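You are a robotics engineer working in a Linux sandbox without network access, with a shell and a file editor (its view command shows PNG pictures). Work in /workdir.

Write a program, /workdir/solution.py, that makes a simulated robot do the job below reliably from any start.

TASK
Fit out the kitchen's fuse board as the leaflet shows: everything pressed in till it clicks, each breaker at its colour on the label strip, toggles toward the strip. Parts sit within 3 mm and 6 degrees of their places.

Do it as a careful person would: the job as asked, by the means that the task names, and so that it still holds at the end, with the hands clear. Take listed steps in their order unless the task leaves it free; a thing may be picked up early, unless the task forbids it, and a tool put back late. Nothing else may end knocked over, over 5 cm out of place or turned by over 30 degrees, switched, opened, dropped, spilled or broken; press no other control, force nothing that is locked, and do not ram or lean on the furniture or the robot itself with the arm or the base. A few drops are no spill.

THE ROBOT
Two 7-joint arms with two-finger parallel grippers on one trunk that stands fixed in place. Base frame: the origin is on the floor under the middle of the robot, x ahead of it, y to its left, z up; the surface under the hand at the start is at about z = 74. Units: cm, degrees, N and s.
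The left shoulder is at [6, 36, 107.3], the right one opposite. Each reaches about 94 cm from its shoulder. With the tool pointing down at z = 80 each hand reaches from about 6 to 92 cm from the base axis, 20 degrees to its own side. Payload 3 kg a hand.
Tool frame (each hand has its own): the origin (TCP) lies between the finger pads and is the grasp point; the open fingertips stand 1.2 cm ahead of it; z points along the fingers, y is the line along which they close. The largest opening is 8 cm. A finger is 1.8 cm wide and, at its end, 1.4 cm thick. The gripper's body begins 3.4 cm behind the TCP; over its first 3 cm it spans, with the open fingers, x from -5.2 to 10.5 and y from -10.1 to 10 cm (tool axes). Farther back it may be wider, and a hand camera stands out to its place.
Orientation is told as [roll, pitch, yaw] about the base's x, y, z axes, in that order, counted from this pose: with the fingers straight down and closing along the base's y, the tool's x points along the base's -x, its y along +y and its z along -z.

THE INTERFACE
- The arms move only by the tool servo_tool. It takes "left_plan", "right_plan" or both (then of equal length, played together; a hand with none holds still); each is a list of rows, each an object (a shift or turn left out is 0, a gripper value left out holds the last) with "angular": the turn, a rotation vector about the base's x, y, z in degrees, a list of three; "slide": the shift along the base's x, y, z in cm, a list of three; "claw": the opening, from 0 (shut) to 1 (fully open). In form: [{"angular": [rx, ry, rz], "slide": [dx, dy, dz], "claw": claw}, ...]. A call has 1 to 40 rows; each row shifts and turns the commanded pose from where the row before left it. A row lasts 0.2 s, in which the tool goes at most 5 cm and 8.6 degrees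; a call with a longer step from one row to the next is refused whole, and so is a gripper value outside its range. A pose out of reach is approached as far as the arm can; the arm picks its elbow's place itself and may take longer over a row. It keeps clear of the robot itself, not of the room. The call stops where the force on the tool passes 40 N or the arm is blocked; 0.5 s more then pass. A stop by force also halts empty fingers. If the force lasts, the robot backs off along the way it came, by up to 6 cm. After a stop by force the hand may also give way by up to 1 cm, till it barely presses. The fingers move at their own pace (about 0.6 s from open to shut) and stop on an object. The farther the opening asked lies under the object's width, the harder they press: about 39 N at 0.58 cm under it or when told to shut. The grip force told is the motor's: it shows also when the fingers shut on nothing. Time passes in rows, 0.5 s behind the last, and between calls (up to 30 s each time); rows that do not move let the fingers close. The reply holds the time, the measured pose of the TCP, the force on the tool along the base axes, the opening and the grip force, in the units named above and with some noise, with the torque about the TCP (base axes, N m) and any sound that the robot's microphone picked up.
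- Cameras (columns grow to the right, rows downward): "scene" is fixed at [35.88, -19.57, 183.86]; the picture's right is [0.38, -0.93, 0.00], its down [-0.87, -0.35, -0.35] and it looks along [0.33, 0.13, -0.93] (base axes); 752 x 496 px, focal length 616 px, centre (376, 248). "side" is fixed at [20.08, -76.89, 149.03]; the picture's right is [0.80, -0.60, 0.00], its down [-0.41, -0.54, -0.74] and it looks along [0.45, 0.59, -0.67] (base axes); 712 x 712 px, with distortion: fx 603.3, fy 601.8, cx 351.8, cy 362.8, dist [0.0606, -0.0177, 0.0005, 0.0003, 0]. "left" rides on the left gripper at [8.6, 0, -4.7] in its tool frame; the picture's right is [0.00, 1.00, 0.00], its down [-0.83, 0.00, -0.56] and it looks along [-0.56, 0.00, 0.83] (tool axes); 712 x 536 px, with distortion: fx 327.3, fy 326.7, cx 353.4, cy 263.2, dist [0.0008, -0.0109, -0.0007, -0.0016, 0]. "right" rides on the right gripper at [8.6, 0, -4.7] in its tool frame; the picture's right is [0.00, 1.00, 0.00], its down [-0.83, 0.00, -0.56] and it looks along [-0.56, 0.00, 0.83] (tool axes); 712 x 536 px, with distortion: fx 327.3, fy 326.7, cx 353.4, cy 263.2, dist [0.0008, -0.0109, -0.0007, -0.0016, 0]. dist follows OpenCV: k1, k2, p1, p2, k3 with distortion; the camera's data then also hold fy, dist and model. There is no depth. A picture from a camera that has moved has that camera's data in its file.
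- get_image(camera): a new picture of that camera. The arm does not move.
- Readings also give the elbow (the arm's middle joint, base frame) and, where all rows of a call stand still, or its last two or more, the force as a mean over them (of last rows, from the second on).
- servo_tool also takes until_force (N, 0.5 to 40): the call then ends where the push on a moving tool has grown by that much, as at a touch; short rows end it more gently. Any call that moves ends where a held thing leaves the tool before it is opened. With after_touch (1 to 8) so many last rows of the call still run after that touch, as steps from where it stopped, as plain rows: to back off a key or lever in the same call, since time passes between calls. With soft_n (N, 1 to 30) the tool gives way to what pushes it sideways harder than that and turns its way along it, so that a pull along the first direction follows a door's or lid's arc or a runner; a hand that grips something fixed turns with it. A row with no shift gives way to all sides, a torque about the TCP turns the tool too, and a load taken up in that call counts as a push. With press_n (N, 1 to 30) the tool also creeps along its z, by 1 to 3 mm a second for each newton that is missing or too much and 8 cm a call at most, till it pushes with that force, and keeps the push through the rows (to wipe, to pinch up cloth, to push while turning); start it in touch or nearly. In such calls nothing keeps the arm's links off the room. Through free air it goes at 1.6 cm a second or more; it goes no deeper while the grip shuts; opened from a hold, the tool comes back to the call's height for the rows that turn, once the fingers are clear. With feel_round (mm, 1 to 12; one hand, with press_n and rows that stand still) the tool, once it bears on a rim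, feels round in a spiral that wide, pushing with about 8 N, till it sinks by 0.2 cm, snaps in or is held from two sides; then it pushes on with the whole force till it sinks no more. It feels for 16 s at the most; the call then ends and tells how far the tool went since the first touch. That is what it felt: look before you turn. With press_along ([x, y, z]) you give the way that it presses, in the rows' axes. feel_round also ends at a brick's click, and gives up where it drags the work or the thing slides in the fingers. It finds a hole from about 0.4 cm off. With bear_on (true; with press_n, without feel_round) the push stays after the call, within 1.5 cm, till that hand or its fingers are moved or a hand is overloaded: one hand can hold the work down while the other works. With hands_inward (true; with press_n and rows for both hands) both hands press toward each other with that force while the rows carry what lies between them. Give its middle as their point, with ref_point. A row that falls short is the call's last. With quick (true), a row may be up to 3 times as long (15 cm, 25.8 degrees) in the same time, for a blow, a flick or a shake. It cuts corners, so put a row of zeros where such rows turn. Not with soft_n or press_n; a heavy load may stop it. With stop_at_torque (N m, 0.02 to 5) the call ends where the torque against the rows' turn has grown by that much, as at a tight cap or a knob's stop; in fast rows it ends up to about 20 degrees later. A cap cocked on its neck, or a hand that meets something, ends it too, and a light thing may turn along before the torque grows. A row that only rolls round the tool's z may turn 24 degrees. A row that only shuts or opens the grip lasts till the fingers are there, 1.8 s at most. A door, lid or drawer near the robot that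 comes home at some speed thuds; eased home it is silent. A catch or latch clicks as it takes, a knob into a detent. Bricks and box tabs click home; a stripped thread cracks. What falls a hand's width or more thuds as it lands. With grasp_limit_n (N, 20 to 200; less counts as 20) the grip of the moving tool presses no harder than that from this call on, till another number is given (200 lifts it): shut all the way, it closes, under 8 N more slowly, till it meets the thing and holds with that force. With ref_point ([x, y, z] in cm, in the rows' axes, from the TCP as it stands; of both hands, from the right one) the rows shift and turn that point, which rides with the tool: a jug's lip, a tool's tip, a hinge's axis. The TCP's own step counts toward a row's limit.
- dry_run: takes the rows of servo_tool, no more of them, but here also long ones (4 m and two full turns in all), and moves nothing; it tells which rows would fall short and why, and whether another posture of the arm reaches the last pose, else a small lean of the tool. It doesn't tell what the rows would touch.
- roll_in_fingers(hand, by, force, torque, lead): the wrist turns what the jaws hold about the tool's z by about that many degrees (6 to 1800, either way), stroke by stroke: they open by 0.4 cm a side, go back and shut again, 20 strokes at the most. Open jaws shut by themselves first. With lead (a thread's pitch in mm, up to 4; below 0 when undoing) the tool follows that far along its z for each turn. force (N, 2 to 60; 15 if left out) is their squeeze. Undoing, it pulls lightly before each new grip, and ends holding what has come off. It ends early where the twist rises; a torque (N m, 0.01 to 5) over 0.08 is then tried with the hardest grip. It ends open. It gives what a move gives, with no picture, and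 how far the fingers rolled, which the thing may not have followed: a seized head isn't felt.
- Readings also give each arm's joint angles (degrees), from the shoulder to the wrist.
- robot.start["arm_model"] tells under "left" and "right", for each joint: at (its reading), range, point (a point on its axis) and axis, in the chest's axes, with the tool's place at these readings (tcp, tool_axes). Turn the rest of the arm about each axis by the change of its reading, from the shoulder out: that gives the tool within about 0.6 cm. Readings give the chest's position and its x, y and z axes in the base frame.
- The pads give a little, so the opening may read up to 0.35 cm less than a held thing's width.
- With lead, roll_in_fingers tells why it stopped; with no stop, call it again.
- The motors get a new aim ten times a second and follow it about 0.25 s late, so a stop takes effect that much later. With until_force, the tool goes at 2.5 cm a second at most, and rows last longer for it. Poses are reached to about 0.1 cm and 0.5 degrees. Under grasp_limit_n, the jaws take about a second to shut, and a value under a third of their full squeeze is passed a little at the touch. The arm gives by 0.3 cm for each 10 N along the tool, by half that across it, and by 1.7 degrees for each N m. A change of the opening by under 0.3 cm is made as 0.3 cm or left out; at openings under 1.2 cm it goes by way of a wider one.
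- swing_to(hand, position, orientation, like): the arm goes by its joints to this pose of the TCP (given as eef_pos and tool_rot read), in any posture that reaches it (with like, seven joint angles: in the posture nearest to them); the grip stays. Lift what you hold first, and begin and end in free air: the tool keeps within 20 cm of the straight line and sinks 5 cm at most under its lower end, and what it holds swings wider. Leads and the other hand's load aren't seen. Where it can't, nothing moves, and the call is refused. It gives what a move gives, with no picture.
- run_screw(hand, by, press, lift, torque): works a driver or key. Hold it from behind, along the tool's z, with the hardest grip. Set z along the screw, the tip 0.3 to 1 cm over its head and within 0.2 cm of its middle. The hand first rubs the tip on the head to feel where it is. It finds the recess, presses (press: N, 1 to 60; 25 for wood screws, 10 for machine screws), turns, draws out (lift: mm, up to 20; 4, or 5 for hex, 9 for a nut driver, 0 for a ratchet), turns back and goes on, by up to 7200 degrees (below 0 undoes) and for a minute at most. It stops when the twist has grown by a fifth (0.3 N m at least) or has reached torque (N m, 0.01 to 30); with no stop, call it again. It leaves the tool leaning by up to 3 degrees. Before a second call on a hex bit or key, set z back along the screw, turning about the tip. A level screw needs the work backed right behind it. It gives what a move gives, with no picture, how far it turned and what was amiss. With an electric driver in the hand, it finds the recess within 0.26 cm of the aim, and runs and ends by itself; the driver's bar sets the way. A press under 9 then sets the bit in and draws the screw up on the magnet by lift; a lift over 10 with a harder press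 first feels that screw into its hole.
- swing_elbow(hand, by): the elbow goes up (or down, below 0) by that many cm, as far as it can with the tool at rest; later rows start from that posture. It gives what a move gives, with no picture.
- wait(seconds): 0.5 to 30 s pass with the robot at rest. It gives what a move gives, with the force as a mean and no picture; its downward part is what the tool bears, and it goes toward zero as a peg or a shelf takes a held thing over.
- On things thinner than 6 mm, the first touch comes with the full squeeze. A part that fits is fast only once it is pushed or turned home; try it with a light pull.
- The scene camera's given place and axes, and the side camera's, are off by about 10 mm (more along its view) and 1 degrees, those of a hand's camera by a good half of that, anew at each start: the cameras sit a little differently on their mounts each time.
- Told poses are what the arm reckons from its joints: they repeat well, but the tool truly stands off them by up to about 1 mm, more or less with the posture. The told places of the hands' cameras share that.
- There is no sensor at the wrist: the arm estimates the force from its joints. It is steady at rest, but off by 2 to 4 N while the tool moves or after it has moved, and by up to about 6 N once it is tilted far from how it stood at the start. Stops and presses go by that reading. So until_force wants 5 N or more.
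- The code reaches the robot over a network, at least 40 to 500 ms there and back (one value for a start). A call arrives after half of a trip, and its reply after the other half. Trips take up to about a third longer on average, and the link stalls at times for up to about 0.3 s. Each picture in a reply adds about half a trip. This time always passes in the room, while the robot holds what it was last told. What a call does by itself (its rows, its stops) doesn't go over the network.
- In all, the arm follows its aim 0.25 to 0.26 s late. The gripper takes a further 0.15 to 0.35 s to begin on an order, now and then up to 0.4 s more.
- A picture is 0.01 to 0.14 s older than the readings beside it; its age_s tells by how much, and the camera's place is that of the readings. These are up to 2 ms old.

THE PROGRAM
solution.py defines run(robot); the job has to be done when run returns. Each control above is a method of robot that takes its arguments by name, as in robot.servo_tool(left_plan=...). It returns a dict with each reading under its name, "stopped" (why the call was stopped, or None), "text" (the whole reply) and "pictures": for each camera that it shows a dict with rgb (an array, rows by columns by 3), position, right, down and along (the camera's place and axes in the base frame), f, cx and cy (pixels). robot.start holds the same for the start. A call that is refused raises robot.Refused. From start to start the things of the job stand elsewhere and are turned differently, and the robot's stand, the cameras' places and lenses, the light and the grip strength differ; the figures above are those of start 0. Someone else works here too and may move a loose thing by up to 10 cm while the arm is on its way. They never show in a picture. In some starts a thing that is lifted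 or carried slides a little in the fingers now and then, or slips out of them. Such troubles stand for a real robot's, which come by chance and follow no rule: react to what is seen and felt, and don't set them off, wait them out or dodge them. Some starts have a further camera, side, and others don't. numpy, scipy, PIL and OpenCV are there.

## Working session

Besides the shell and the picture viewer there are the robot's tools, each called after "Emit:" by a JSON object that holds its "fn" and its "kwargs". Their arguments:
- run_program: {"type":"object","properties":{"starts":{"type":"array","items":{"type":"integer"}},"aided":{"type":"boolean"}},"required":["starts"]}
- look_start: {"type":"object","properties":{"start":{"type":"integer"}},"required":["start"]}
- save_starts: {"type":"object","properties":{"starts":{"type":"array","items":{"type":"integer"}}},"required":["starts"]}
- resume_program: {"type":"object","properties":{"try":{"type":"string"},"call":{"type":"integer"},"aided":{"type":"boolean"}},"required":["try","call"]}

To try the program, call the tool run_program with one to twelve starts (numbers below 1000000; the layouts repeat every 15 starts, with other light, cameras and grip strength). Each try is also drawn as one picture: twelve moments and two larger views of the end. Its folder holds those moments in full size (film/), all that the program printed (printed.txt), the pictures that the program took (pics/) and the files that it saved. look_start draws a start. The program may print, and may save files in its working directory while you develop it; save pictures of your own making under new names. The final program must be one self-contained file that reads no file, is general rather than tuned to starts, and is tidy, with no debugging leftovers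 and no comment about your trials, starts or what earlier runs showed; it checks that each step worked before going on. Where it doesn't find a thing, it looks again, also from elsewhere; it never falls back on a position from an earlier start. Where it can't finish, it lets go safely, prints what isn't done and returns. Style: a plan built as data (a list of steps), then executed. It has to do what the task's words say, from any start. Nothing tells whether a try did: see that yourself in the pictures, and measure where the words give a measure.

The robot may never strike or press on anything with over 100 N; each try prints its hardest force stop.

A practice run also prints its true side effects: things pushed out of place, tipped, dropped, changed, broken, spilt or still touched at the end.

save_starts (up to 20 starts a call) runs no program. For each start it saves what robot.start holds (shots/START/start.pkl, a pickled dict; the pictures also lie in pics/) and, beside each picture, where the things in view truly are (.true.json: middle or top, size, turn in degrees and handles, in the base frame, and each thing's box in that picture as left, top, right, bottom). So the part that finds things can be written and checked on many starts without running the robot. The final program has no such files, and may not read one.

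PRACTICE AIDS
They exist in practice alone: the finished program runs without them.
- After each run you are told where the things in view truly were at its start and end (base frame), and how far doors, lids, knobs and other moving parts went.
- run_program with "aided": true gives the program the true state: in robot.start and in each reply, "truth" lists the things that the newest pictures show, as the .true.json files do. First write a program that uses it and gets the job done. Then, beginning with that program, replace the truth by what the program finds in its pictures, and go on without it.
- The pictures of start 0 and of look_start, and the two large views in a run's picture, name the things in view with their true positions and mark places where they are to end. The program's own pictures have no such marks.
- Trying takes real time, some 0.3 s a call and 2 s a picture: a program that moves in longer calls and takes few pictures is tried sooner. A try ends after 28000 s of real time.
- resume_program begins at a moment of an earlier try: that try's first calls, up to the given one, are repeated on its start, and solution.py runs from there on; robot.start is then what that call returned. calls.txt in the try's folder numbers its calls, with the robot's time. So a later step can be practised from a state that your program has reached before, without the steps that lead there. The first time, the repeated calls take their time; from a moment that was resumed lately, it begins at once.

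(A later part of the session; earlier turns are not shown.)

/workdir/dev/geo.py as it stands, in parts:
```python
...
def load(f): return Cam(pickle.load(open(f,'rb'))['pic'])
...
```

Emit:
{"fn": "run_program", "kwargs": {"starts": [17,18], "aided": true}}

```text
start 17: the program ran to its end; ended at 937 s after 344 calls; force stops 3, the hardest at 40 N; side effects: none; picture: runs/009_start17/film.png
truly, at the start (base frame, cm): cable grommet middle [80.3, 27.6, 74.8], turned -96.0 degrees; cable grommet middle [60.3, -57.8, 74.8], turned -119.0 degrees; cable grommet middle [84.0, -40.5, 74.8], turned -52.0 degrees; green earth bar middle [90.7, -39.8, 75.2], turned -114.0 degrees; blue neutral bar middle [81.6, 14.1, 75.2], turned -94.0 degrees; blue neutral bar middle [93.7, 22.2, 75.2], turned -54.0 degrees; red main switch middle [73.6, 4.6, 77.6], turned -87.0 degrees; black trip switch middle [60.8, 6.5, 77.6], turned -77.0 degrees; purple breaker middle [64.4, -49.3, 77.6], turned -91.0 degrees; blue breaker middle [60.3, 18.2, 77.6], turned -91.0 degrees; orange breaker middle [71.1, -45.3, 77.6], turned -95.0 degrees; green breaker middle [79.0, 21.4, 77.6], turned -92.0 degrees; white blank middle [63.8, 25.4, 77.3], turned -92.0 degrees; black trip switch middle [73.4, -38.2, 77.6], turned -86.0 degrees; purple breaker middle [62.6, 12.2, 77.6], turned -81.0 degrees; purple breaker middle [60.2, -52.8, 77.6], turned -90.0 degrees
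truly, at the end (base frame, cm): cable grommet middle [80.3, 27.6, 74.8], turned -96.0 degrees; cable grommet middle [71.7, -29.6, 77.1], turned 155.0 degrees; cable grommet middle [83.2, -40.1, 74.8], turned -52.0 degrees; green earth bar middle [90.7, -39.8, 75.2], turned -114.0 degrees; blue neutral bar middle [81.6, 14.1, 75.2], turned -94.0 degrees; blue neutral bar middle [93.7, 22.2, 75.2], turned -54.0 degrees; red main switch middle [73.6, 4.6, 77.6], turned -87.0 degrees; black trip switch middle [60.8, 6.5, 77.6], turned -77.0 degrees; purple breaker middle [64.4, -49.1, 77.6], turned -91.0 degrees; blue breaker middle [60.3, 18.2, 77.6], turned -91.0 degrees; orange breaker middle [71.1, -45.3, 77.6], turned -95.0 degrees; green breaker middle [79.0, 21.4, 77.6], turned -92.0 degrees; white blank middle [63.8, 25.4, 77.3], turned -92.0 degrees; black trip switch middle [74.1, -38.5, 77.6], turned -89.0 degrees; purple breaker middle [62.6, 12.2, 77.6], turned -81.0 degrees; purple breaker middle [60.2, -52.8, 77.6], turned -90.0 degrees
5.7]}, {'name': 'green earth bar', 'centre': [90.7, -39.8, 75.2], 'size': [7.0, 1.4, 2.5], 'yaw': -114.0, 'tilt': 0, 'foot_top_z': [74.0, 76.5]}, {'name': 'blue neutral bar', 'centre': [81.6, 14.1, 75.2], 'size': [7.0, 1.4, 2.5], 'yaw': -94.0, 'tilt': 0, 'foot_top_z': [74.0, 76.5]}, {'name': 'blue neutral bar', 'centre': [93.7, 22.2, 75.2], 'size': [7.0, 1.4, 2.5], 'yaw': -54.0, 'tilt': 0, 'foot_top_z': [74.0, 76.5]}, {'name': 'red main switch', 'centre': [73.6, 4.6, 77.6], 'size': [3.6, 8.2, 7.3], 'yaw': -87.0, 'tilt': 0, 'foot_top_z': [74.0, 81.3]}, {'name': 'black trip switch', 'centre': [60.8, 6.5, 77.6], 'size': [3.6, 8.2, 7.3], 'yaw': -77.0, 'tilt': 0, 'foot_top_z': [74.0, 81.3]}, {'name': 'purple breaker', 'centre':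 [64.4, -49.3, 77.6], 'size': [1.8, 8.2, 7.3], 'yaw': -91.0, 'tilt': 0, 'foot_top_z': [74.0, 81.3]}, {'name': 'blue breaker', 'centre': [60.3, 18.2, 77.6], 'size': [1.8, 8.2, 7.3], 'yaw': -91.0, 'tilt': 0, 'foot_top_z': [74.0, 81.3]}, {'name': 'orange breaker', 'centre': [71.1, -45.3, 77.6], 'size': [1.8, 8.2, 7.3], 'yaw': -95.0, 'tilt': 0, 'foot_top_z': [74.0, 81.3]}, {'name': 'green breaker', 'centre': [79.0, 21.4, 77.6], 'size': [1.8, 8.2, 7.3], 'yaw': -92.0, 'tilt': 0, 'foot_top_z': [74.0, 81.3]}, {'name': 'white blank', 'centre': [63.8, 25.4, 77.3], 'size': [1.8, 8.2, 6.6], 'yaw': -92.0, 'tilt': 0, 'foot_top_z': [74.0, 80.6]}, {'name': 'black trip switch', 'centre': [73.4, -38.2, 77.6], 'size': [3.6, 8.2, 7.3], 'yaw': -86.0, 'tilt': 0, 'foot_top_z': [74.0, 81.3]}, {'name': 'purple breaker', 'centre': [62.6, 12.2, 77.6], 'size': [1.8, 8.2, 7.3], 'yaw': -81.0, 'tilt': 0, 'foot_top_z': [74.0, 81.3]}, {'name': 'purple breaker', 'centre': [60.2, -52.8, 77.6], 'size': [1.8, 8.2, 7.3], 'yaw': -90.0, 'tilt': 0, 'foot_top_z': [74.0, 81.3]}], 'pictures': {}}
SLID purple breaker 3 0.55
SLID purple breaker 9 0.51
SLID purple breaker 12 0.68
SLID purple breaker 16 0.27
SLID purple breaker 18 0.26
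LOST cable grommet 2 (2, [70.0, -67.9, 86.0]) [70, -68, 0] [70.0, -67.4, 74.8] 0 -110.0
LOST cable grommet 17 (2, [70.0, -30.4, 86.0]) [70.0, -67.4, 0] [84.0, -40.5, 74.8] 0 -52.0
LOST cable grommet 18 (0, [80.4, -37.9, 86.0]) [84.0, -40.5, 74.8] [84.0, -40.5, 74.8] 0 -52.0
LOST cable grommet 19 (0, [84.0, -40.4, 85.0]) [84.0, -40.5, 74.8] [83.2, -40.1, 74.8] 0 -52.0
LOST cable grommet 20 (0, [83.4, -40.0, 85.9]) [83.2, -40.1, 74.8] [83.2, -40.1, 74.8] 0 -52.0
LOST cable grommet 21 (0, [83.4, -40.0, 86.0]) [83.2, -40.1, 74.8] [83.2, -40.1, 74.8] 0 -52.0

start 18: the program ran to its end; ended at 638 s after 308 calls; force stops 4, the hardest at 40 N; side effects: none; picture: runs/009_start18/film.png
truly, at the start (base frame, cm): cable grommet middle [78.5, 26.9, 74.8], turned -72.0 degrees; cable grommet middle [71.6, -59.1, 74.8], turned -77.0 degrees; cable grommet middle [79.9, -57.1, 74.8], turned -101.0 degrees; green earth bar middle [85.1, -40.6, 75.2], turned -78.0 degrees; blue neutral bar middle [88.9, 12.3, 75.2], turned -97.0 degrees; blue neutral bar middle [87.3, 22.0, 75.2], turned -71.0 degrees; red main switch middle [78.7, 3.6, 77.6], turned -101.0 degrees; black trip switch middle [61.3, 5.8, 77.6], turned -75.0 degrees; purple breaker middle [62.5, -45.7, 77.6], turned -86.0 degrees; blue breaker middle [63.0, 20.9, 77.6], turned -83.0 degrees; orange breaker middle [74.6, -35.4, 77.6], turned -89.0 degrees; green breaker middle [78.4, 18.9, 77.6], turned -70.0 degrees; white blank middle [65.9, 27.6, 77.3], turned -120.0 degrees; black trip switch middle [75.1, -41.9, 77.6], turned -102.0 degrees; purple breaker middle [61.5, 15.9, 77.6], turned -88.0 degrees; purple breaker middle [59.9, -52.7, 77.6], turned -108.0 degrees
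truly, at the end (base frame, cm): cable grommet middle [78.5, 26.9, 74.8], turned -72.0 degrees; cable grommet middle [70.9, -24.8, 77.5], turned -87.0 degrees; cable grommet middle [83.8, -56.4, 74.8], turned 16.0 degrees; green earth bar middle [85.1, -40.6, 75.2], turned -78.0 degrees; blue neutral bar middle [88.9, 12.3, 75.2], turned -97.0 degrees; blue neutral bar middle [87.3, 22.0, 75.2], turned -71.0 degrees; red main switch middle [78.7, 3.6, 77.6], turned -101.0 degrees; black trip switch middle [61.3, 5.8, 77.6], turned -75.0 degrees; purple breaker middle [62.1, -45.7, 77.6], turned -86.0 degrees; blue breaker middle [63.0, 20.9, 77.6], turned -83.0 degrees; orange breaker middle [74.6, -35.4, 77.6], turned -89.0 degrees; green breaker middle [78.4, 18.9, 77.6], turned -70.0 degrees; white blank middle [65.9, 27.6, 77.3], turned -120.0 degrees; black trip switch middle [81.2, -44.7, 77.6], turned -127.0 degrees; purple breaker middle [61.5, 15.9, 77.6], turned -88.0 degrees; purple breaker middle [59.9, -52.7, 77.6], turned -108.0 degrees
ze': [1.8, 8.2, 7.3], 'yaw': -89.0, 'tilt': 0, 'foot_top_z': [74.0, 81.3]}, {'name': 'green breaker', 'centre': [78.4, 18.9, 77.6], 'size': [1.8, 8.2, 7.3], 'yaw': -70.0, 'tilt': 0, 'foot_top_z': [74.0, 81.3]}, {'name': 'white blank', 'centre': [65.9, 27.6, 77.3], 'size': [1.8, 8.2, 6.6], 'yaw': -120.0, 'tilt': 0, 'foot_top_z': [74.0, 80.6]}, {'name': 'black trip switch', 'centre': [75.1, -41.9, 77.6], 'size': [3.6, 8.2, 7.3], 'yaw': -102.0, 'tilt': 0, 'foot_top_z': [74.0, 81.3]}, {'name': 'purple breaker', 'centre': [61.5, 15.9, 77.6], 'size': [1.8, 8.2, 7.3], 'yaw': -88.0, 'tilt': 0, 'foot_top_z': [74.0, 81.3]}, {'name': 'purple breaker', 'centre': [59.9, -52.7, 77.6], 'size': [1.8, 8.2, 7.3], 'yaw': -108.0, 'tilt': 0,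 'foot_top_z': [74.0, 81.3]}], 'pictures': {}}
SLID purple breaker 5 0.68
LOST purple breaker 9 (0, [62.5, -45.7, 83.9]) [62.5, -45.7, 0] [62.3, -45.5, 77.6] 0 -82.0
LOST purple breaker 11 (0, [62.3, -45.5, 84.8]) [62.3, -45.5, 0] [62.0, -45.5, 77.6] 0 -86.0
SLID purple breaker 15 1.5
SLID purple breaker 16 1.52
LOST cable grommet 2 (0, [70.1, -68.0, 86.0]) [70, -68, 0] [70.2, -67.9, 74.8] 0 -85.0
SLID cable grommet 4 0.38
SLID cable grommet 5 0.89
LOST cable grommet 8 (1, [70.2, -25.0, 86.1]) [70.2, -67.9, 0] [79.9, -57.1, 74.8] 0 -101.0
LOST cable grommet 9 (0, [76.2, -44.8, 85.8]) [79.9, -57.1, 74.8] [79.9, -57.1, 74.8] 0 -101.0
LOST cable grommet 10 (0, [78.5, -52.4, 85.8]) [79.9, -57.1, 74.8] [80.0, -57.3, 74.9] 0 -104.0
LOST cable grommet 11 (0, [79.9, -56.7, 86.1]) [80.0, -57.3, 74.9] [83.8, -56.4, 74.8] 0 16.0
LOST cable grommet 12 (0, [83.4, -56.4, 86.0]) [83.8, -56.4, 74.8] [83.8, -56.4, 74.8] 0 16.0
LOST cable grommet 13 (0, [83.6, -56.4, 86.0]) [83.8, -56.4, 74.8] [83.8, -56.4, 74.8] 0 16.0
LOST cable grommet 14 (0, [83.6, -56.3, 86.0]) [83.8, -56.4, 74.8] [83.8, -56.4, 74.8] 0 16.0
LOST cable grommet 15 (0, [83.5, -56.3, 86.0]) [83.8, -56.4, 74.8] [83.8, -56.4, 74.8] 0 16.0
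LOST cable grommet 16 (0, [83.5, -56.4, 86.0]) [83.8, -56.4, 74.8] [83.8, -56.4, 74.8] 0 16.0
LOST cable grommet 17 (0, [83.6, -56.4, 86.0]) [83.8, -56.4, 74.8] [83.8, -56.4, 74.8] 0 16.0
LOST cable grommet 18 (0, [83.5, -56.4, 86.1]) [83.8, -56.4, 74.8] [83.8, -56.4, 74.8] 0 16.0
LOST cable grommet 19 (0, [83.6, -56.4, 86.1]) [83.8, -56.4, 74.8] [83.8, -56.4, 74.8] 0 16.0
LOST cable grommet 20 (0, [83.6, -56.4, 86.0]) [83.8, -56.4, 74.8] [83.8, -56.4, 74.8] 0 16.0
LOST cable grommet 21 (0, [83.6, -56.4, 86.0]) [83.8, -56.4, 74.8] [83.8, -56.4, 74.8] 0 16.0
```

```bash
cd /workdir; ls; ls dev runs shots; cat dev/base.py
```

```text
dev
pics
runs
shots
solution.py
start0
v
dev:
base.py
crop.py
edgefit.py
fitboard.py
geo.py
show.py
t1.py

runs:
002_start1
003_start1
004_start1
005_start1
006_start1
007_start1
008_start15
008_start17
008_start18
008_start20
008_start22
008_start26
009_start17
009_start18

shots:
0
1
10
11
12
13
14
2
3
4
5
6
7
8
9
import numpy as np, cv2, pickle, time
from scipy.spatial.transform import Rotation as Rot
R0=np.diag([-1.,1.,-1.])
def rpy(r,p,y): return Rot.from_euler('xyz',[r,p,y],degrees=True).as_matrix()@R0
def split(R,h):
    z=R[:,2];ax=np.cross([0,0,-1.],z);s=np.linalg.norm(ax)
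    sw=ax/s*np.arctan2(s,-z[2]) if s>1e-9 else np.zeros(3)
    M=Rot.from_rotvec(-sw).as_matrix()@R@R0;y=np.degrees(np.arctan2(M[1,0],M[0,0]))
    lo=-120 if h=='right' else -240
    return sw,(y-lo)%360+lo
def join(sw,y): return Rot.from_rotvec(sw).as_matrix()@rpy(0,0,y)
LOG=open("log.txt","w")
STD=('t:','left_','right_','chest','left j','right j')
class Arm:
    def __init__(s,robot,h):
        s.r=robot;s.h=h;s.last=robot.start
    @property
    def p(s): return np.array(s.last[s.h+'_eef_pos'])
    @property
    def R(s): return rpy(*s.last[s.h+'_tool_rot'])
    def rows(s,rows,tag='',**kw):
        s.last=o=s.r.servo_tool(**{s.h+'_plan':rows},**kw)
        print(tag,s.h[0],o[s.h+'_eef_pos'],o[s.h+'_tool_rot'],'F',o[s.h+'_ft_force'],'op',o[s.h+'_opening'],o[s.h+'_finger_force'],'t',o['t'],[l for l in o['text'].split('\n') if not l.startswith(STD)],file=LOG,flush=True)
        return o
    def go(s,p,R=None,claw=None,step=4.0,hold=1,**kw):
        p=np.array(p,float);Ra=s.R;R=Ra if R is None else R
        d=p-s.p;(s0,y0),(s1,y1)=split(Ra,s.h),split(R,s.h)
        n=int(max(1,np.ceil(np.linalg.norm(d)/step),np.ceil(np.hypot(y1-y0,np.degrees(np.linalg.norm(s1-s0)))/7.5)))
        Rs=[join(s0+(s1-s0)*i/n,y0+(y1-y0)*i/n) for i in range(n+1)]
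        rows=[{'slide':(d/n).tolist(),'angular':Rot.from_matrix(Rs[i+1]@Rs[i].T).as_rotvec(degrees=True).tolist()} for i in range(n)]+[{} for i in range(hold)]
        if claw is not None: rows[0]['claw']=claw
        return s.rows(rows,'go %s'%np.round(p,2),**kw)
    def claw(s,c,**kw): return s.rows([{'claw':c},{},{}],'claw',**kw)
    def pic(s,name,cam=None):
        cam=cam or s.h
        o=s.r.get_image(camera=cam)
        p=o['pictures'][cam]
        pickle.dump({'pic':p,'o':s.last},open(name+'.pkl','wb'))
        return p
    def probe(s,n,dz=0.1,fmax=34):
        for i in range(n):
            o=s.rows([{'slide':[0,0,-dz]},{},{}],' probe%d'%i)
            if o['stopped'] or abs(o[s.h+'_ft_force'][2])>fmax: break
```

```bash
cd /workdir; cat dev/geo.py; cat dev/edgefit.py; cat dev/fitboard.py; cat dev/show.py; cat dev/crop.py
```

```text
import numpy as np,cv2,pickle,json
from scipy.spatial.transform import Rotation as Rot
class Cam:
    def __init__(s,p):
        s.rgb=p['rgb'];s.c=np.array(p['position'],float)
        M=np.array([p['right'],p['down'],p['along']],float).T
        U,_,V=np.linalg.svd(M);s.R=U@V
        s.K=np.array([[p['f'],0,p['cx']],[0,p.get('fy',p['f']),p['cy']],[0,0,1.]]);s.d=np.array(p.get('dist',np.zeros(5)),float)
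    def proj(s,P):
        P=np.asarray(P,float);q=(P.reshape(-1,3)-s.c)@s.R
        x,y=q[:,0]/q[:,2],q[:,1]/q[:,2];k1,k2,p1,p2,k3=s.d;r=x*x+y*y;g=1+r*(k1+r*(k2+r*k3))
        u=x*g+2*p1*x*y+p2*(r+2*x*x);v=y*g+p1*(r+2*y*y)+2*p2*x*y
        return np.c_[u*s.K[0,0]+s.K[0,2],v*s.K[1,1]+s.K[1,2]].reshape(P.shape[:-1]+(2,))
    def ray(s,uv):
        n=cv2.undistortPoints(np.array(uv,float).reshape(-1,1,2),s.K,s.d).reshape(-1,2)
        d=np.c_[n,np.ones(len(n))]@s.R.T
        return d/np.linalg.norm(d,axis=1)[:,None]
    def onz(s,uv,z):
        d=s.ray(uv);return s.c+d*((z-s.c[2])/d[:,2])[:,None]
def load(f): return Cam(pickle.load(open(f,'rb'))['pic'])
def loadpng(f):
    p=json.load(open(f[:-4]+'.json'));p['rgb']=cv2.imread(f)[:,:,::-1].copy();return Cam(p)
def tri(obs):
    A=np.zeros((3,3));b=np.zeros(3)
    for c,uv in obs:
        d=c.ray(uv)[0];M=np.eye(3)-np.outer(d,d);A+=M;b+=M@c.c
    P=np.linalg.solve(A,b)
    return P,[float(np.round(np.linalg.norm(c.proj(P)-uv),1)) for c,uv in obs]
from geo import *
from scipy.optimize import least_squares
import copy
MOUNT_T=np.array([8.6,0,-4.7])
def prep(c):
    im=c.rgb.astype(np.float32)/255
    c.img=cv2.GaussianBlur(im,(0,0),0.7);return c
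def corrected(c,d):
    k=copy.copy(c);k.c=c.c+c.R@d[:3];k.R=c.R@Rot.from_rotvec(d[3:6],degrees=True).as_matrix()
    if len(d)>6: k.K=c.K.copy();k.K[0,0]*=1+d[6];k.K[1,1]*=1+d[6]
    return k
def seg(a,b,n):
    a,b=np.array(a,float),np.array(b,float);t=(np.arange(n)+.5)/n
    return a+(b-a)*t[:,None],np.tile((b-a)/np.linalg.norm(b-a),(n,1))
def circ(c,r,n):
    a=np.arange(n)*2*np.pi/n
    return np.array(c)+r*np.c_[np.cos(a),np.sin(a),0*a],np.c_[-np.sin(a),np.cos(a),0*a]
def hidden(P,c,boxes,eps=0.03):
    h=np.zeros(len(P),bool)
    for (R,t,lo,hi) in boxes:
        o=(c-t)@R;d=(P-c)@R;d[np.abs(d)<1e-9]=1e-9
        a=(np.array(lo)+eps-o)/d;b=(np.array(hi)-eps-o)/d
        t0=np.minimum(a,b).max(1);t1=np.maximum(a,b).min(1)
        h|=(t0<t1)&(t0<1)&(t1>0)
    return h
def search(cam,q,n,L):
    s=np.arange(-L-1,L+1.01,0.5);t=np.c_[-n[:,1],n[:,0]]
    pr=0
    for w in (-1,0,1):
        uv=(q[:,None]+s[None,:,None]*n[:,None]+w*t[:,None]).astype(np.float32)
        pr=pr+cv2.remap(cam.img,uv[...,0],uv[...,1],cv2.INTER_CUBIC)/3
    g=np.linalg.norm(pr[:,2:]-pr[:,:-2],axis=2);s=s[1:-1]
    pk=(g[:,1:-1]>=g[:,2:])&(g[:,1:-1]>g[:,:-2])
    sc=np.where(pk,g[:,1:-1]*np.exp(-.5*(s[1:-1]/L)**2),0);i=sc.argmax(1)+1;r=np.arange(len(q))
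    a,b,c=g[r,i-1],g[r,i],g[r,i+1]
    off=s[i]+0.5*0.5*(a-c)/np.minimum(a-2*b+c,-1e-9)
    return off,np.where(sc.max(1)>0,b,0)
def finger_mask(c):
    m=np.zeros(c.rgb.shape[:2],np.uint8)
    cv2.fillPoly(m,[np.array([[711,535],[711,490],[575,370],[475,370],[475,480],[560,535]]),np.array([[0,535],[0,490],[145,370],[240,370],[240,480],[160,535]])],1)
    return m
def gn(res,x,scale,iters=4,damp=1e-3):
    x=np.array(x,float)
    for _ in range(iters):
        r=res(x);J=np.stack([(res(x+1e-4*e)-r)/1e-4 for e in np.eye(len(x))],1)
        w=1/(1+(r/scale)**2);A=J.T@(J*w[:,None])
        x=x-np.linalg.solve(A+damp*np.eye(len(x)),J.T@(w*r))
    return x,res(x),np.sqrt(np.diag(np.linalg.inv(A+damp*np.eye(len(x)))))
from edgefit import *
cams=[prep(load('../runs/003_start1/'+n+'.pkl')) for n in 'b0 b1 b2 b3 b4 b5 l1 l2 l3 l4 l5'.split()]+[prep(load('../runs/004_start1/c%d.pkl'%i)) for i in range(8)]
for c in cams: c.mask=finger_mask(c)
P0=dict(x=75.15,y=-16.9,yaw=0,c0=0,c1=0,c2=0,c3=0,c4=0,c5=0,df=0,
 U=11,V=17,H=78.05,wall=.25,F=75.55,hu=8.2,hv=10,hr=1.0,su=-8.42,su2=-9.0,sz=78.1,pitch=1.8,gap=.08,sv=0,ru=-3.6,rw=1.75,rz=76.35,bu=3.5,bl=2,bz=76.1,bw=.2,ev=14.5,et=.6,ez=78,ew=2.3,Uf=-11,F2=75.25,hr2=1.0,bz2=75.7)
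K=list(P0)
W=[2,2,1,1,1,1,1,2,1,1,1,1,1]
def model(p):
    E={}
    U,V,H=p['U'],p['V'],p['H']
    E['back']=seg([U,-V,H],[U,V,H],40);E['front']=seg([p['Uf'],-V,H],[p['Uf'],V,H],40)
    E['left']=seg([-U,V,H],[U,V,H],30);E['right']=seg([-U,-V,H],[U,-V,H],30)
    for k in(-1,0,1):
        E['hole%d'%k]=circ([p['hu'],k*p['hv'],p['F']],p['hr'],24)
        E['holb%d'%k]=circ([p['hu'],k*p['hv'],p['F2']],p['hr2'],24)
        for s in (-1,1):
            E['ribe%d%d'%(k,s)]=seg([p['bu']-.1,k*p['hv']+s*p['bl'],p['bz']-.1],[p['bu']+.1,k*p['hv']+s*p['bl'],p['bz']-.1],2)
        E['ribb%d'%k]=seg([p['bu']+p['bw'],k*p['hv']-1.7,p['bz']],[p['bu']+p['bw'],k*p['hv']+1.7,p['bz']],8)
        E['ribf%d'%k]=seg([p['bu']-p['bw'],k*p['hv']-1.7,p['bz2']],[p['bu']-p['bw'],k*p['hv']+1.7,p['bz2']],8)
    v=8*p['pitch']+p['sv']
    for i,w in enumerate(W):
        a,b=v-p['gap'],v-w*p['pitch']+p['gap'];v-=w*p['pitch']
        if i in(6,12): continue
        E['pf%d'%i]=seg([p['su2'],a-.2,p['sz']],[p['su2'],b+.2,p['sz']],3*w)
        E['pb%d'%i]=seg([p['su'],a-.2,p['sz']],[p['su'],b+.2,p['sz']],3*w)
        if i in(0,7): E['pl%d'%i]=seg([p['su2']+.15,a,p['sz']],[p['su']-.15,a,p['sz']],3)
        if i in(5,11): E['pr%d'%i]=seg([p['su2']+.15,b,p['sz']],[p['su']-.15,b,p['sz']],3)
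    E['railb']=seg([p['ru']+p['rw'],-14,p['rz']],[p['ru']+p['rw'],14,p['rz']],40)
    E['railf']=seg([p['ru']-p['rw'],-14,p['rz']],[p['ru']-p['rw'],14,p['rz']],40)
    for s in(-1,1):
        E['eo%d'%s]=seg([p['ru']-2,s*(p['ev']+p['et']),p['ez']],[p['ru']+2,s*(p['ev']+p['et']),p['ez']],8)
        E['ei%d'%s]=seg([p['ru']-2,s*(p['ev']),p['ez']],[p['ru']+2,s*(p['ev']),p['ez']],8)
        E['eb%d'%s]=seg([p['ru']+p['ew'],s*(p['ev']),p['F']+.3],[p['ru']+p['ew'],s*(p['ev']),p['ez']-.2],6)
        E['ef%d'%s]=seg([p['ru']-p['ew'],s*(p['ev']),p['F']+.3],[p['ru']-p['ew'],s*(p['ev']),p['ez']-.2],6)
    R=Rot.from_euler('z',p['yaw'],degrees=True).as_matrix();t=np.array([p['x'],p['y'],0])
    names=np.concatenate([[k]*len(e[0]) for k,e in E.items()])
    B=[(R,t,[-11,-17,75],[p['su'],17,78]),(R,t,[-11,16.75,75],[11,17,78]),(R,t,[-11,-17,75],[11,-16.75,78]),(R,t,[10.75,-17,75],[11,17,78])]
    B+=[(R,t,[p['ru']-p['ew'],s-.3,75],[p['ru']+p['ew'],s+.3,77.9]) for s in(-14.8,14.8)]
    return np.vstack([e[0] for e in E.values()])@R.T+t,np.vstack([e[1] for e in E.values()])@R.T,names,B
cd=lambda p:np.array([p['c%d'%i] for i in range(6)]+[p['df']])
p=dict(P0)
base=['x','y','yaw']+['c%d'%i for i in range(6)]
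for it,L in enumerate([12,9,6,5,4,3,3,2.5,2.5,2,2,2,2,2]):
    P,T,names,B=model(p);obs=[]
    for c in cams:
        k=corrected(c,cd(p));q=k.proj(P);t=k.proj(P+.01*T)-q;t/=np.linalg.norm(t,axis=1)[:,None];n=np.c_[-t[:,1],t[:,0]]
        ok=((P-k.c)@k.R[:,2]>3)&(q[:,0]>8)&(q[:,0]<703)&(q[:,1]>8)&(q[:,1]<527)&~hidden(P,k.c,B,.1)
        ok[ok]&=c.mask[q[ok,1].astype(int),q[ok,0].astype(int)]==0
        rad=np.c_[T[:,1],-T[:,0]];vd=(P-k.c)[:,:2];cs=(rad*vd).sum(1)/np.linalg.norm(vd,axis=1);kind=np.array([s[:4] for s in names])
        ok&=~((kind=='hole')&(cs>-.3))&~((kind=='holb')&(cs<.5))
        ok&=~(((kind=='ribb')|(kind=='ribf'))&(abs(k.c[0]-78.5)<6))
        if it<4: ok&=np.array([s[:4] in('hole','back','left','righ') or s=='railb' for s in names])
        i=np.where(ok)[0];off,g=search(c,q[i],n[i],L);m=g>0.03
        obs.append((c,i[m],q[i[m]]+off[m,None]*n[i[m]],n[i[m]]))
    free=base if it<4 else [k for k in K if k not in('wall','Uf','bw')]
    def res(x,split=False):
        pp=dict(p);pp.update(zip(free,x));pp['Uf']=-pp['U'];P=model(pp)[0]
        r=[((corrected(c,cd(pp)).proj(P[i])-q)*n).sum(1) for c,i,q,n in obs]
        return r if split else np.concatenate(r)
    x,fun,sd=gn(res,[p[k] for k in free],max(.4,L/5),damp=1)
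    p.update(zip(free,x));p['Uf']=-p['U'];print(it,len(fun),np.median(np.abs(fun)))
print({k:round(float(v),3) for k,v in p.items()})
r=res(x,True);print([round(float(np.median(np.abs(x))),2) for x in r])
ims=[]
for j in (0,13,14,18):
    c,i,q,n=obs[j];im=cv2.resize(c.rgb[:,:,::-1],None,fx=1,fy=1).copy()
    for a,e in zip(corrected(c,cd(p)).proj(model(p)[0][i]),r[j]): im[int(round(a[1])),int(round(a[0]))]=(0,255,0) if abs(e)<.6 else (0,0,255)
    ims.append(im[::-1,::-1])
cv2.imwrite('../v/a.png',np.vstack([np.hstack(ims[:2]),np.hstack(ims[2:])]))

allr=np.concatenate(r);alln=np.concatenate([names[i] for c,i,q,n in obs])
print({k:(round(float(np.median(allr[alln==k])),2),round(float(np.median(abs(allr[alln==k]))),2)) for k in dict.fromkeys(names.tolist()) if (alln==k).any()})
import sys,pickle,cv2,numpy as np
# usage: show.py out cols scale files...
out,cols,sc=sys.argv[1],int(sys.argv[2]),float(sys.argv[3])
ims=[]
for f in sys.argv[4:]:
    if f.endswith('.pkl'): im=pickle.load(open(f,'rb'))['pic']['rgb'][:,:,::-1]
    else: im=cv2.imread(f)
    if im.shape[:2]==(536,712): im=im[::-1,::-1]
    im=cv2.resize(np.ascontiguousarray(im),None,fx=sc,fy=sc,interpolation=cv2.INTER_CUBIC if sc>1 else cv2.INTER_AREA)
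    cv2.putText(im,f.split('/')[-1],(5,20),0,0.6,(0,255,255),1)
    ims.append(im)
H=max(i.shape[0] for i in ims);W=max(i.shape[1] for i in ims)
ims=[cv2.copyMakeBorder(i,0,H-i.shape[0],0,W-i.shape[1],0) for i in ims]
while len(ims)%cols: ims.append(ims[0]*0)
cv2.imwrite(out,np.vstack([np.hstack(ims[k:k+cols]) for k in range(0,len(ims),cols)]))
import sys,pickle,cv2,numpy as np
# usage: crop.py out cols size file:x:y:half ...   (x,y in the upright (turned) picture for hand cameras)
out,cols,S=sys.argv[1],int(sys.argv[2]),int(sys.argv[3])
ims=[]
for a in sys.argv[4:]:
    f,x,y,h=a.split(':');x,y,h=int(x),int(y),int(h)
    im=pickle.load(open(f,'rb'))['pic']['rgb'][:,:,::-1] if f.endswith('.pkl') else cv2.imread(f)
    if im.shape[:2]==(536,712): im=im[::-1,::-1]
    im=cv2.copyMakeBorder(np.ascontiguousarray(im),h,h,h,h,0)[y:y+2*h,x:x+2*h]
    im=(255*(im/255.)**0.7).astype(np.uint8)
    im=cv2.resize(im,(S,S),interpolation=cv2.INTER_CUBIC)
    cv2.putText(im,a.split('/')[-1],(5,15),0,0.45,(0,255,255),1);ims.append(im)
while len(ims)%cols: ims.append(ims[0]*0)
cv2.imwrite(out,np.vstack([np.hstack(ims[k:k+cols]) for k in range(0,len(ims),cols)]))
```

View /workdir/start0/pics/000_scene.png

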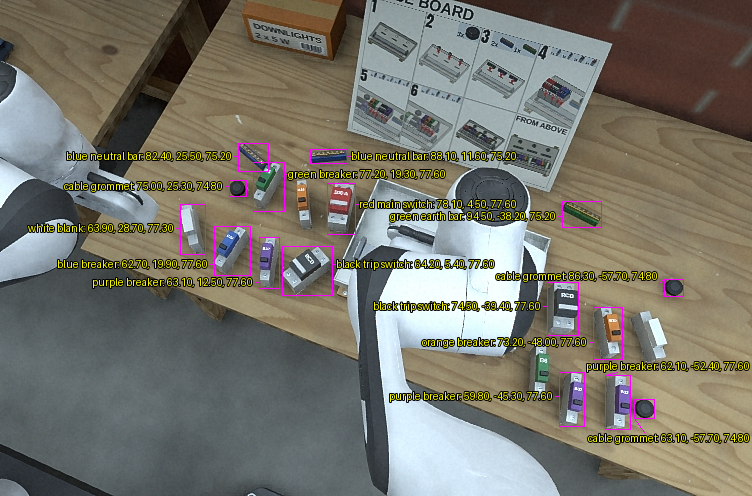

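```bash
cd /workdir; python3 - <<'E'
import cv2,numpy as np,pickle
ims=[]
for i in range(15):
    s=pickle.load(open(f'shots/{i}/start.pkl','rb'))
    p=s['pictures']['scene'];im=p['rgb'][:,:,::-1].copy()
    print(i,list(s['pictures']),im.shape,np.round(p['position'],1),p['f'],p.get('dist'), s['left_eef_pos'],s['right_eef_pos'], s['chest position'])
    cv2.putText(im,str(i),(5,25),0,0.8,(0,255,255),2)
    ims.append(cv2.resize(im,(600,396),interpolation=cv2.INTER_AREA))
cv2.imwrite('v/a.png',np.vstack([np.hstack(ims[k:k+3]) for k in range(0,15,3)]))
E
head -c 1500 runs/009_start17/printed.txt; ls shots/0/pics; cat shots/0/pics/000_scene.true.json | head -c 1500
```

```text
0 ['scene', 'right', 'left', 'side'] (496, 752, 3) [ 35.9 -19.6 183.9] 616.0 None [54.48, 28.7, 105.56] [63.14, -20.81, 102.29] [-0.0, 0.0, 107.3]
1 ['scene', 'right', 'left', 'side'] (496, 752, 3) [ 47.2  -7.3 192.6] 654.1 None [53.31, 21.7, 105.17] [46.04, -72.4, 99.12] [0.0, 0.01, 107.29]
2 ['scene', 'right', 'left', 'side'] (496, 752, 3) [ 24.7 -30.1 216.9] 681.4 None [60.81, 22.08, 103.45] [60.68, -29.47, 109.75] [-0.01, -0.01, 107.31]
3 ['scene', 'right', 'left', 'side'] (496, 752, 3) [ 40.6 -26.7 184.2] 451.7 None [46.68, 22.72, 103.88] [55.9, -26.29, 101.13] [0.02, 0.01, 107.29]
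4 ['scene', 'right', 'left', 'side'] (496, 752, 3) [ 44.5 -21.  188.3] 452.2 None [57.33, 29.6, 103.76] [37.87, -63.33, 99.8] [0.0, -0.01, 107.29]
5 ['scene', 'right', 'left', 'side'] (496, 752, 3) [ 23.4 -31.8 212.2] 646.3 None [57.13, 25.77, 101.47] [63.62, -27.19, 107.95] [-0.01, -0.0, 107.29]
6 ['scene', 'right', 'left', 'side'] (496, 752, 3) [ 42.9 -44.7 183.3] 407.7 None [56.11, 21.95, 106.17] [56.52, -26.91, 106.14] [-0.0, -0.01, 107.27]
7 ['scene', 'right', 'left', 'side'] (496, 752, 3) [ 19.5 -44.6 215. ] 604.4 None [52.17, 20.81, 101.19] [56.85, -22.81, 107.87] [0.0, 0.01, 107.32]
8 ['scene', 'right', 'left', 'side'] (496, 752, 3) [ 45.7  -8.6 184.6] 609.9 None [60.45, 26.97, 107.33] [57.69, -19.71, 99.54] [-0.01, -0.0, 107.31]
9 ['scene', 'right', 'left', 'side'] (496, 752, 3) [ 47.  -33.3 183.4] 432.3 None [61.88, 18.96, 101.88] [49.66, -25.94, 108.74] [0.01, 0.02, 107.3]
10 ['scene', 'right', 'left', 'side'] (496, 752, 3) [ 39.4 -41.7 183. ] 440.2 None [57.3, 21.16, 99.11] [55.87, -23.88, 105.72] [0.01, -0.0, 107.29]
11 ['scene', 'right', 'left', 'side'] (496, 752, 3) [ 73.4  -3.4 190.3] 580.2 None [58.05, 30.75, 100.53] [54.96, -27.4, 108.17] [0.01, -0.01, 107.3]
12 ['scene', 'right', 'left', 'side'] (496, 752, 3) [ 24.2 -24.6 218.7] 681.4 None [59.62, 28.97, 102.01] [52.03, -23.93, 101.61] [0.0, -0.0, 107.31]
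13 ['scene', 'right', 'left', 'side'] (496, 752, 3) [ 38.8 -34.2 185.8] 470.8 None [55.23, 30.94, 105.54] [65.28, -24.18, 102.72] [0.02, -0.0, 107.32]
14 ['scene', 'right', 'left', 'side'] (496, 752, 3) [ 57.5 -19.3 189.3] 470.6 None [57.13, 18.97, 100.05] [53.81, -17.95, 104.78] [-0.0, 0.01, 107.29]
{'stopped': None, 'text': 'right hand would fall short: row 1, 2 (row 1: the arm is stretched; short by 6.4 cm and 0.0 degrees; no clear posture reaches the last pose from here)', 'right hand would fall short': 'row 1, 2 (row 1: the arm is stretched; short by 6.4 cm and 0.0 degrees; no clear posture reaches the last pose from here)', 'truth': [{'name': 'cable grommet', 'centre': [80.3, 27.6, 74.8], 'size': [3.0, 3.0, 1.7], 'yaw': -96.0, 'tilt': 0, 'foot_top_z': [74.0, 75.7]}, {'name': 'cable grommet', 'centre': [60.3, -57.8, 74.8], 'size': [3.0, 3.0, 1.7], 'yaw': -119.0, 'tilt': 0, 'foot_top_z': [74.0, 75.7]}, {'name': 'cable grommet', 'centre': [84.0, -40.5, 74.8], 'size': [3.0, 3.0, 1.7], 'yaw': -52.0, 'tilt': 0, 'foot_top_z': [74.0, 75.7]}, {'name': 'green earth bar', 'centre': [90.7, -39.8, 75.2], 'size': [7.0, 1.4, 2.5], 'yaw': -114.0, 'tilt': 0, 'foot_top_z': [74.0, 76.5]}, {'name': 'blue neutral bar', 'centre': [81.6, 14.1, 75.2], 'size': [7.0, 1.4, 2.5], 'yaw': -94.0, 'tilt': 0, 'foot_top_z': [74.0, 76.5]}, {'name': 'blue neutral bar', 'centre': [93.7, 22.2, 75.2], 'size': [7.0, 1.4, 2.5], 'yaw': -54.0, 'tilt': 0, 'foot_top_z': [74.0, 76.5]}, {'name': 'red main switch', 'centre': [73.6, 4.6, 77.6], 'size': [3.6, 8.2, 7.3], 'yaw': -87.0, 'tilt': 0, 'foot_top_z': [74.0, 81.3]}, {'name': 'black trip switch', 'centre': [60.8, 6.5, 77.6], 'size': [3.6, 8.2, 7.3], 'yaw': -77.0, 'tilt': 0, 'foot_top_z': [74.0, 81.3]}, {'name': 'purple breaker', 'centre': [64.4, -49.3, 77.6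],000_left.json
000_left.png
000_left.true.json
000_right.json
000_right.png
000_right.true.json
000_scene.json
000_scene.png
000_scene.true.json
000_side.json
000_side.png
000_side.true.json
{"time_s": 0.0, "things": [{"name": "cable grommet", "centre": [75.0, 25.3, 74.8], "size": [3.0, 3.0, 1.7], "yaw": -89.0, "tilt": 0, "foot_top_z": [74.0, 75.7], "box": [229, 180, 246, 196]}, {"name": "cable grommet", "centre": [63.1, -57.7, 74.8], "size": [3.0, 3.0, 1.7], "yaw": -113.0, "tilt": 0, "foot_top_z": [74.0, 75.7], "box": [634, 399, 654, 418]}, {"name": "cable grommet", "centre": [86.3, -57.7, 74.8], "size": [3.0, 3.0, 1.7], "yaw": -99.0, "tilt": 0, "foot_top_z": [74.0, 75.7], "box": [664, 279, 683, 296]}, {"name": "green earth bar", "centre": [94.5, -38.2, 75.2], "size": [7.0, 1.4, 2.5], "yaw": -99.0, "tilt": 0, "foot_top_z": [74.0, 76.5], "box": [562, 201, 601, 227]}, {"name": "blue neutral bar", "centre": [88.1, 11.6, 75.2], "size": [7.0, 1.4, 2.5], "yaw": -63.0, "tilt": 0, "foot_top_z": [74.0, 76.5], "box": [310, 149, 347, 163]}, {"name": "blue neutral bar", "centre": [82.4, 25.5, 75.2], "size": [7.0, 1.4, 2.5], "yaw": -110.0, "tilt": 0, "foot_top_z": [74.0, 76.5], "box": [238, 143, 268, 171]}, {"name": "red main switch", "centre": [78.1, 4.5, 77.6], "size": [3.6, 8.2, 7.3], "yaw": -78.0, "tilt": 0, "foot_top_z": [74.0, 81.3], "box": [327, 183, 355, 234]}, {"name": "black trip switch", "centre": [64.2, 5.4, 77.6], "size": [3.6, 8.2, 7.3], "yaw": -118.0, "tilt": 0, "foot_top_z": [74.0, 81.3], "box": [282, 246, 332, 295]}, {"name": "purple breaker", "centre": [59.8, -45.3, 77.6], "size": [1.8, 8.2, 7.3], "yaw": -81.0, "tilt": 0, "foot_top_z": [74.0, 81.3], "box": 
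```

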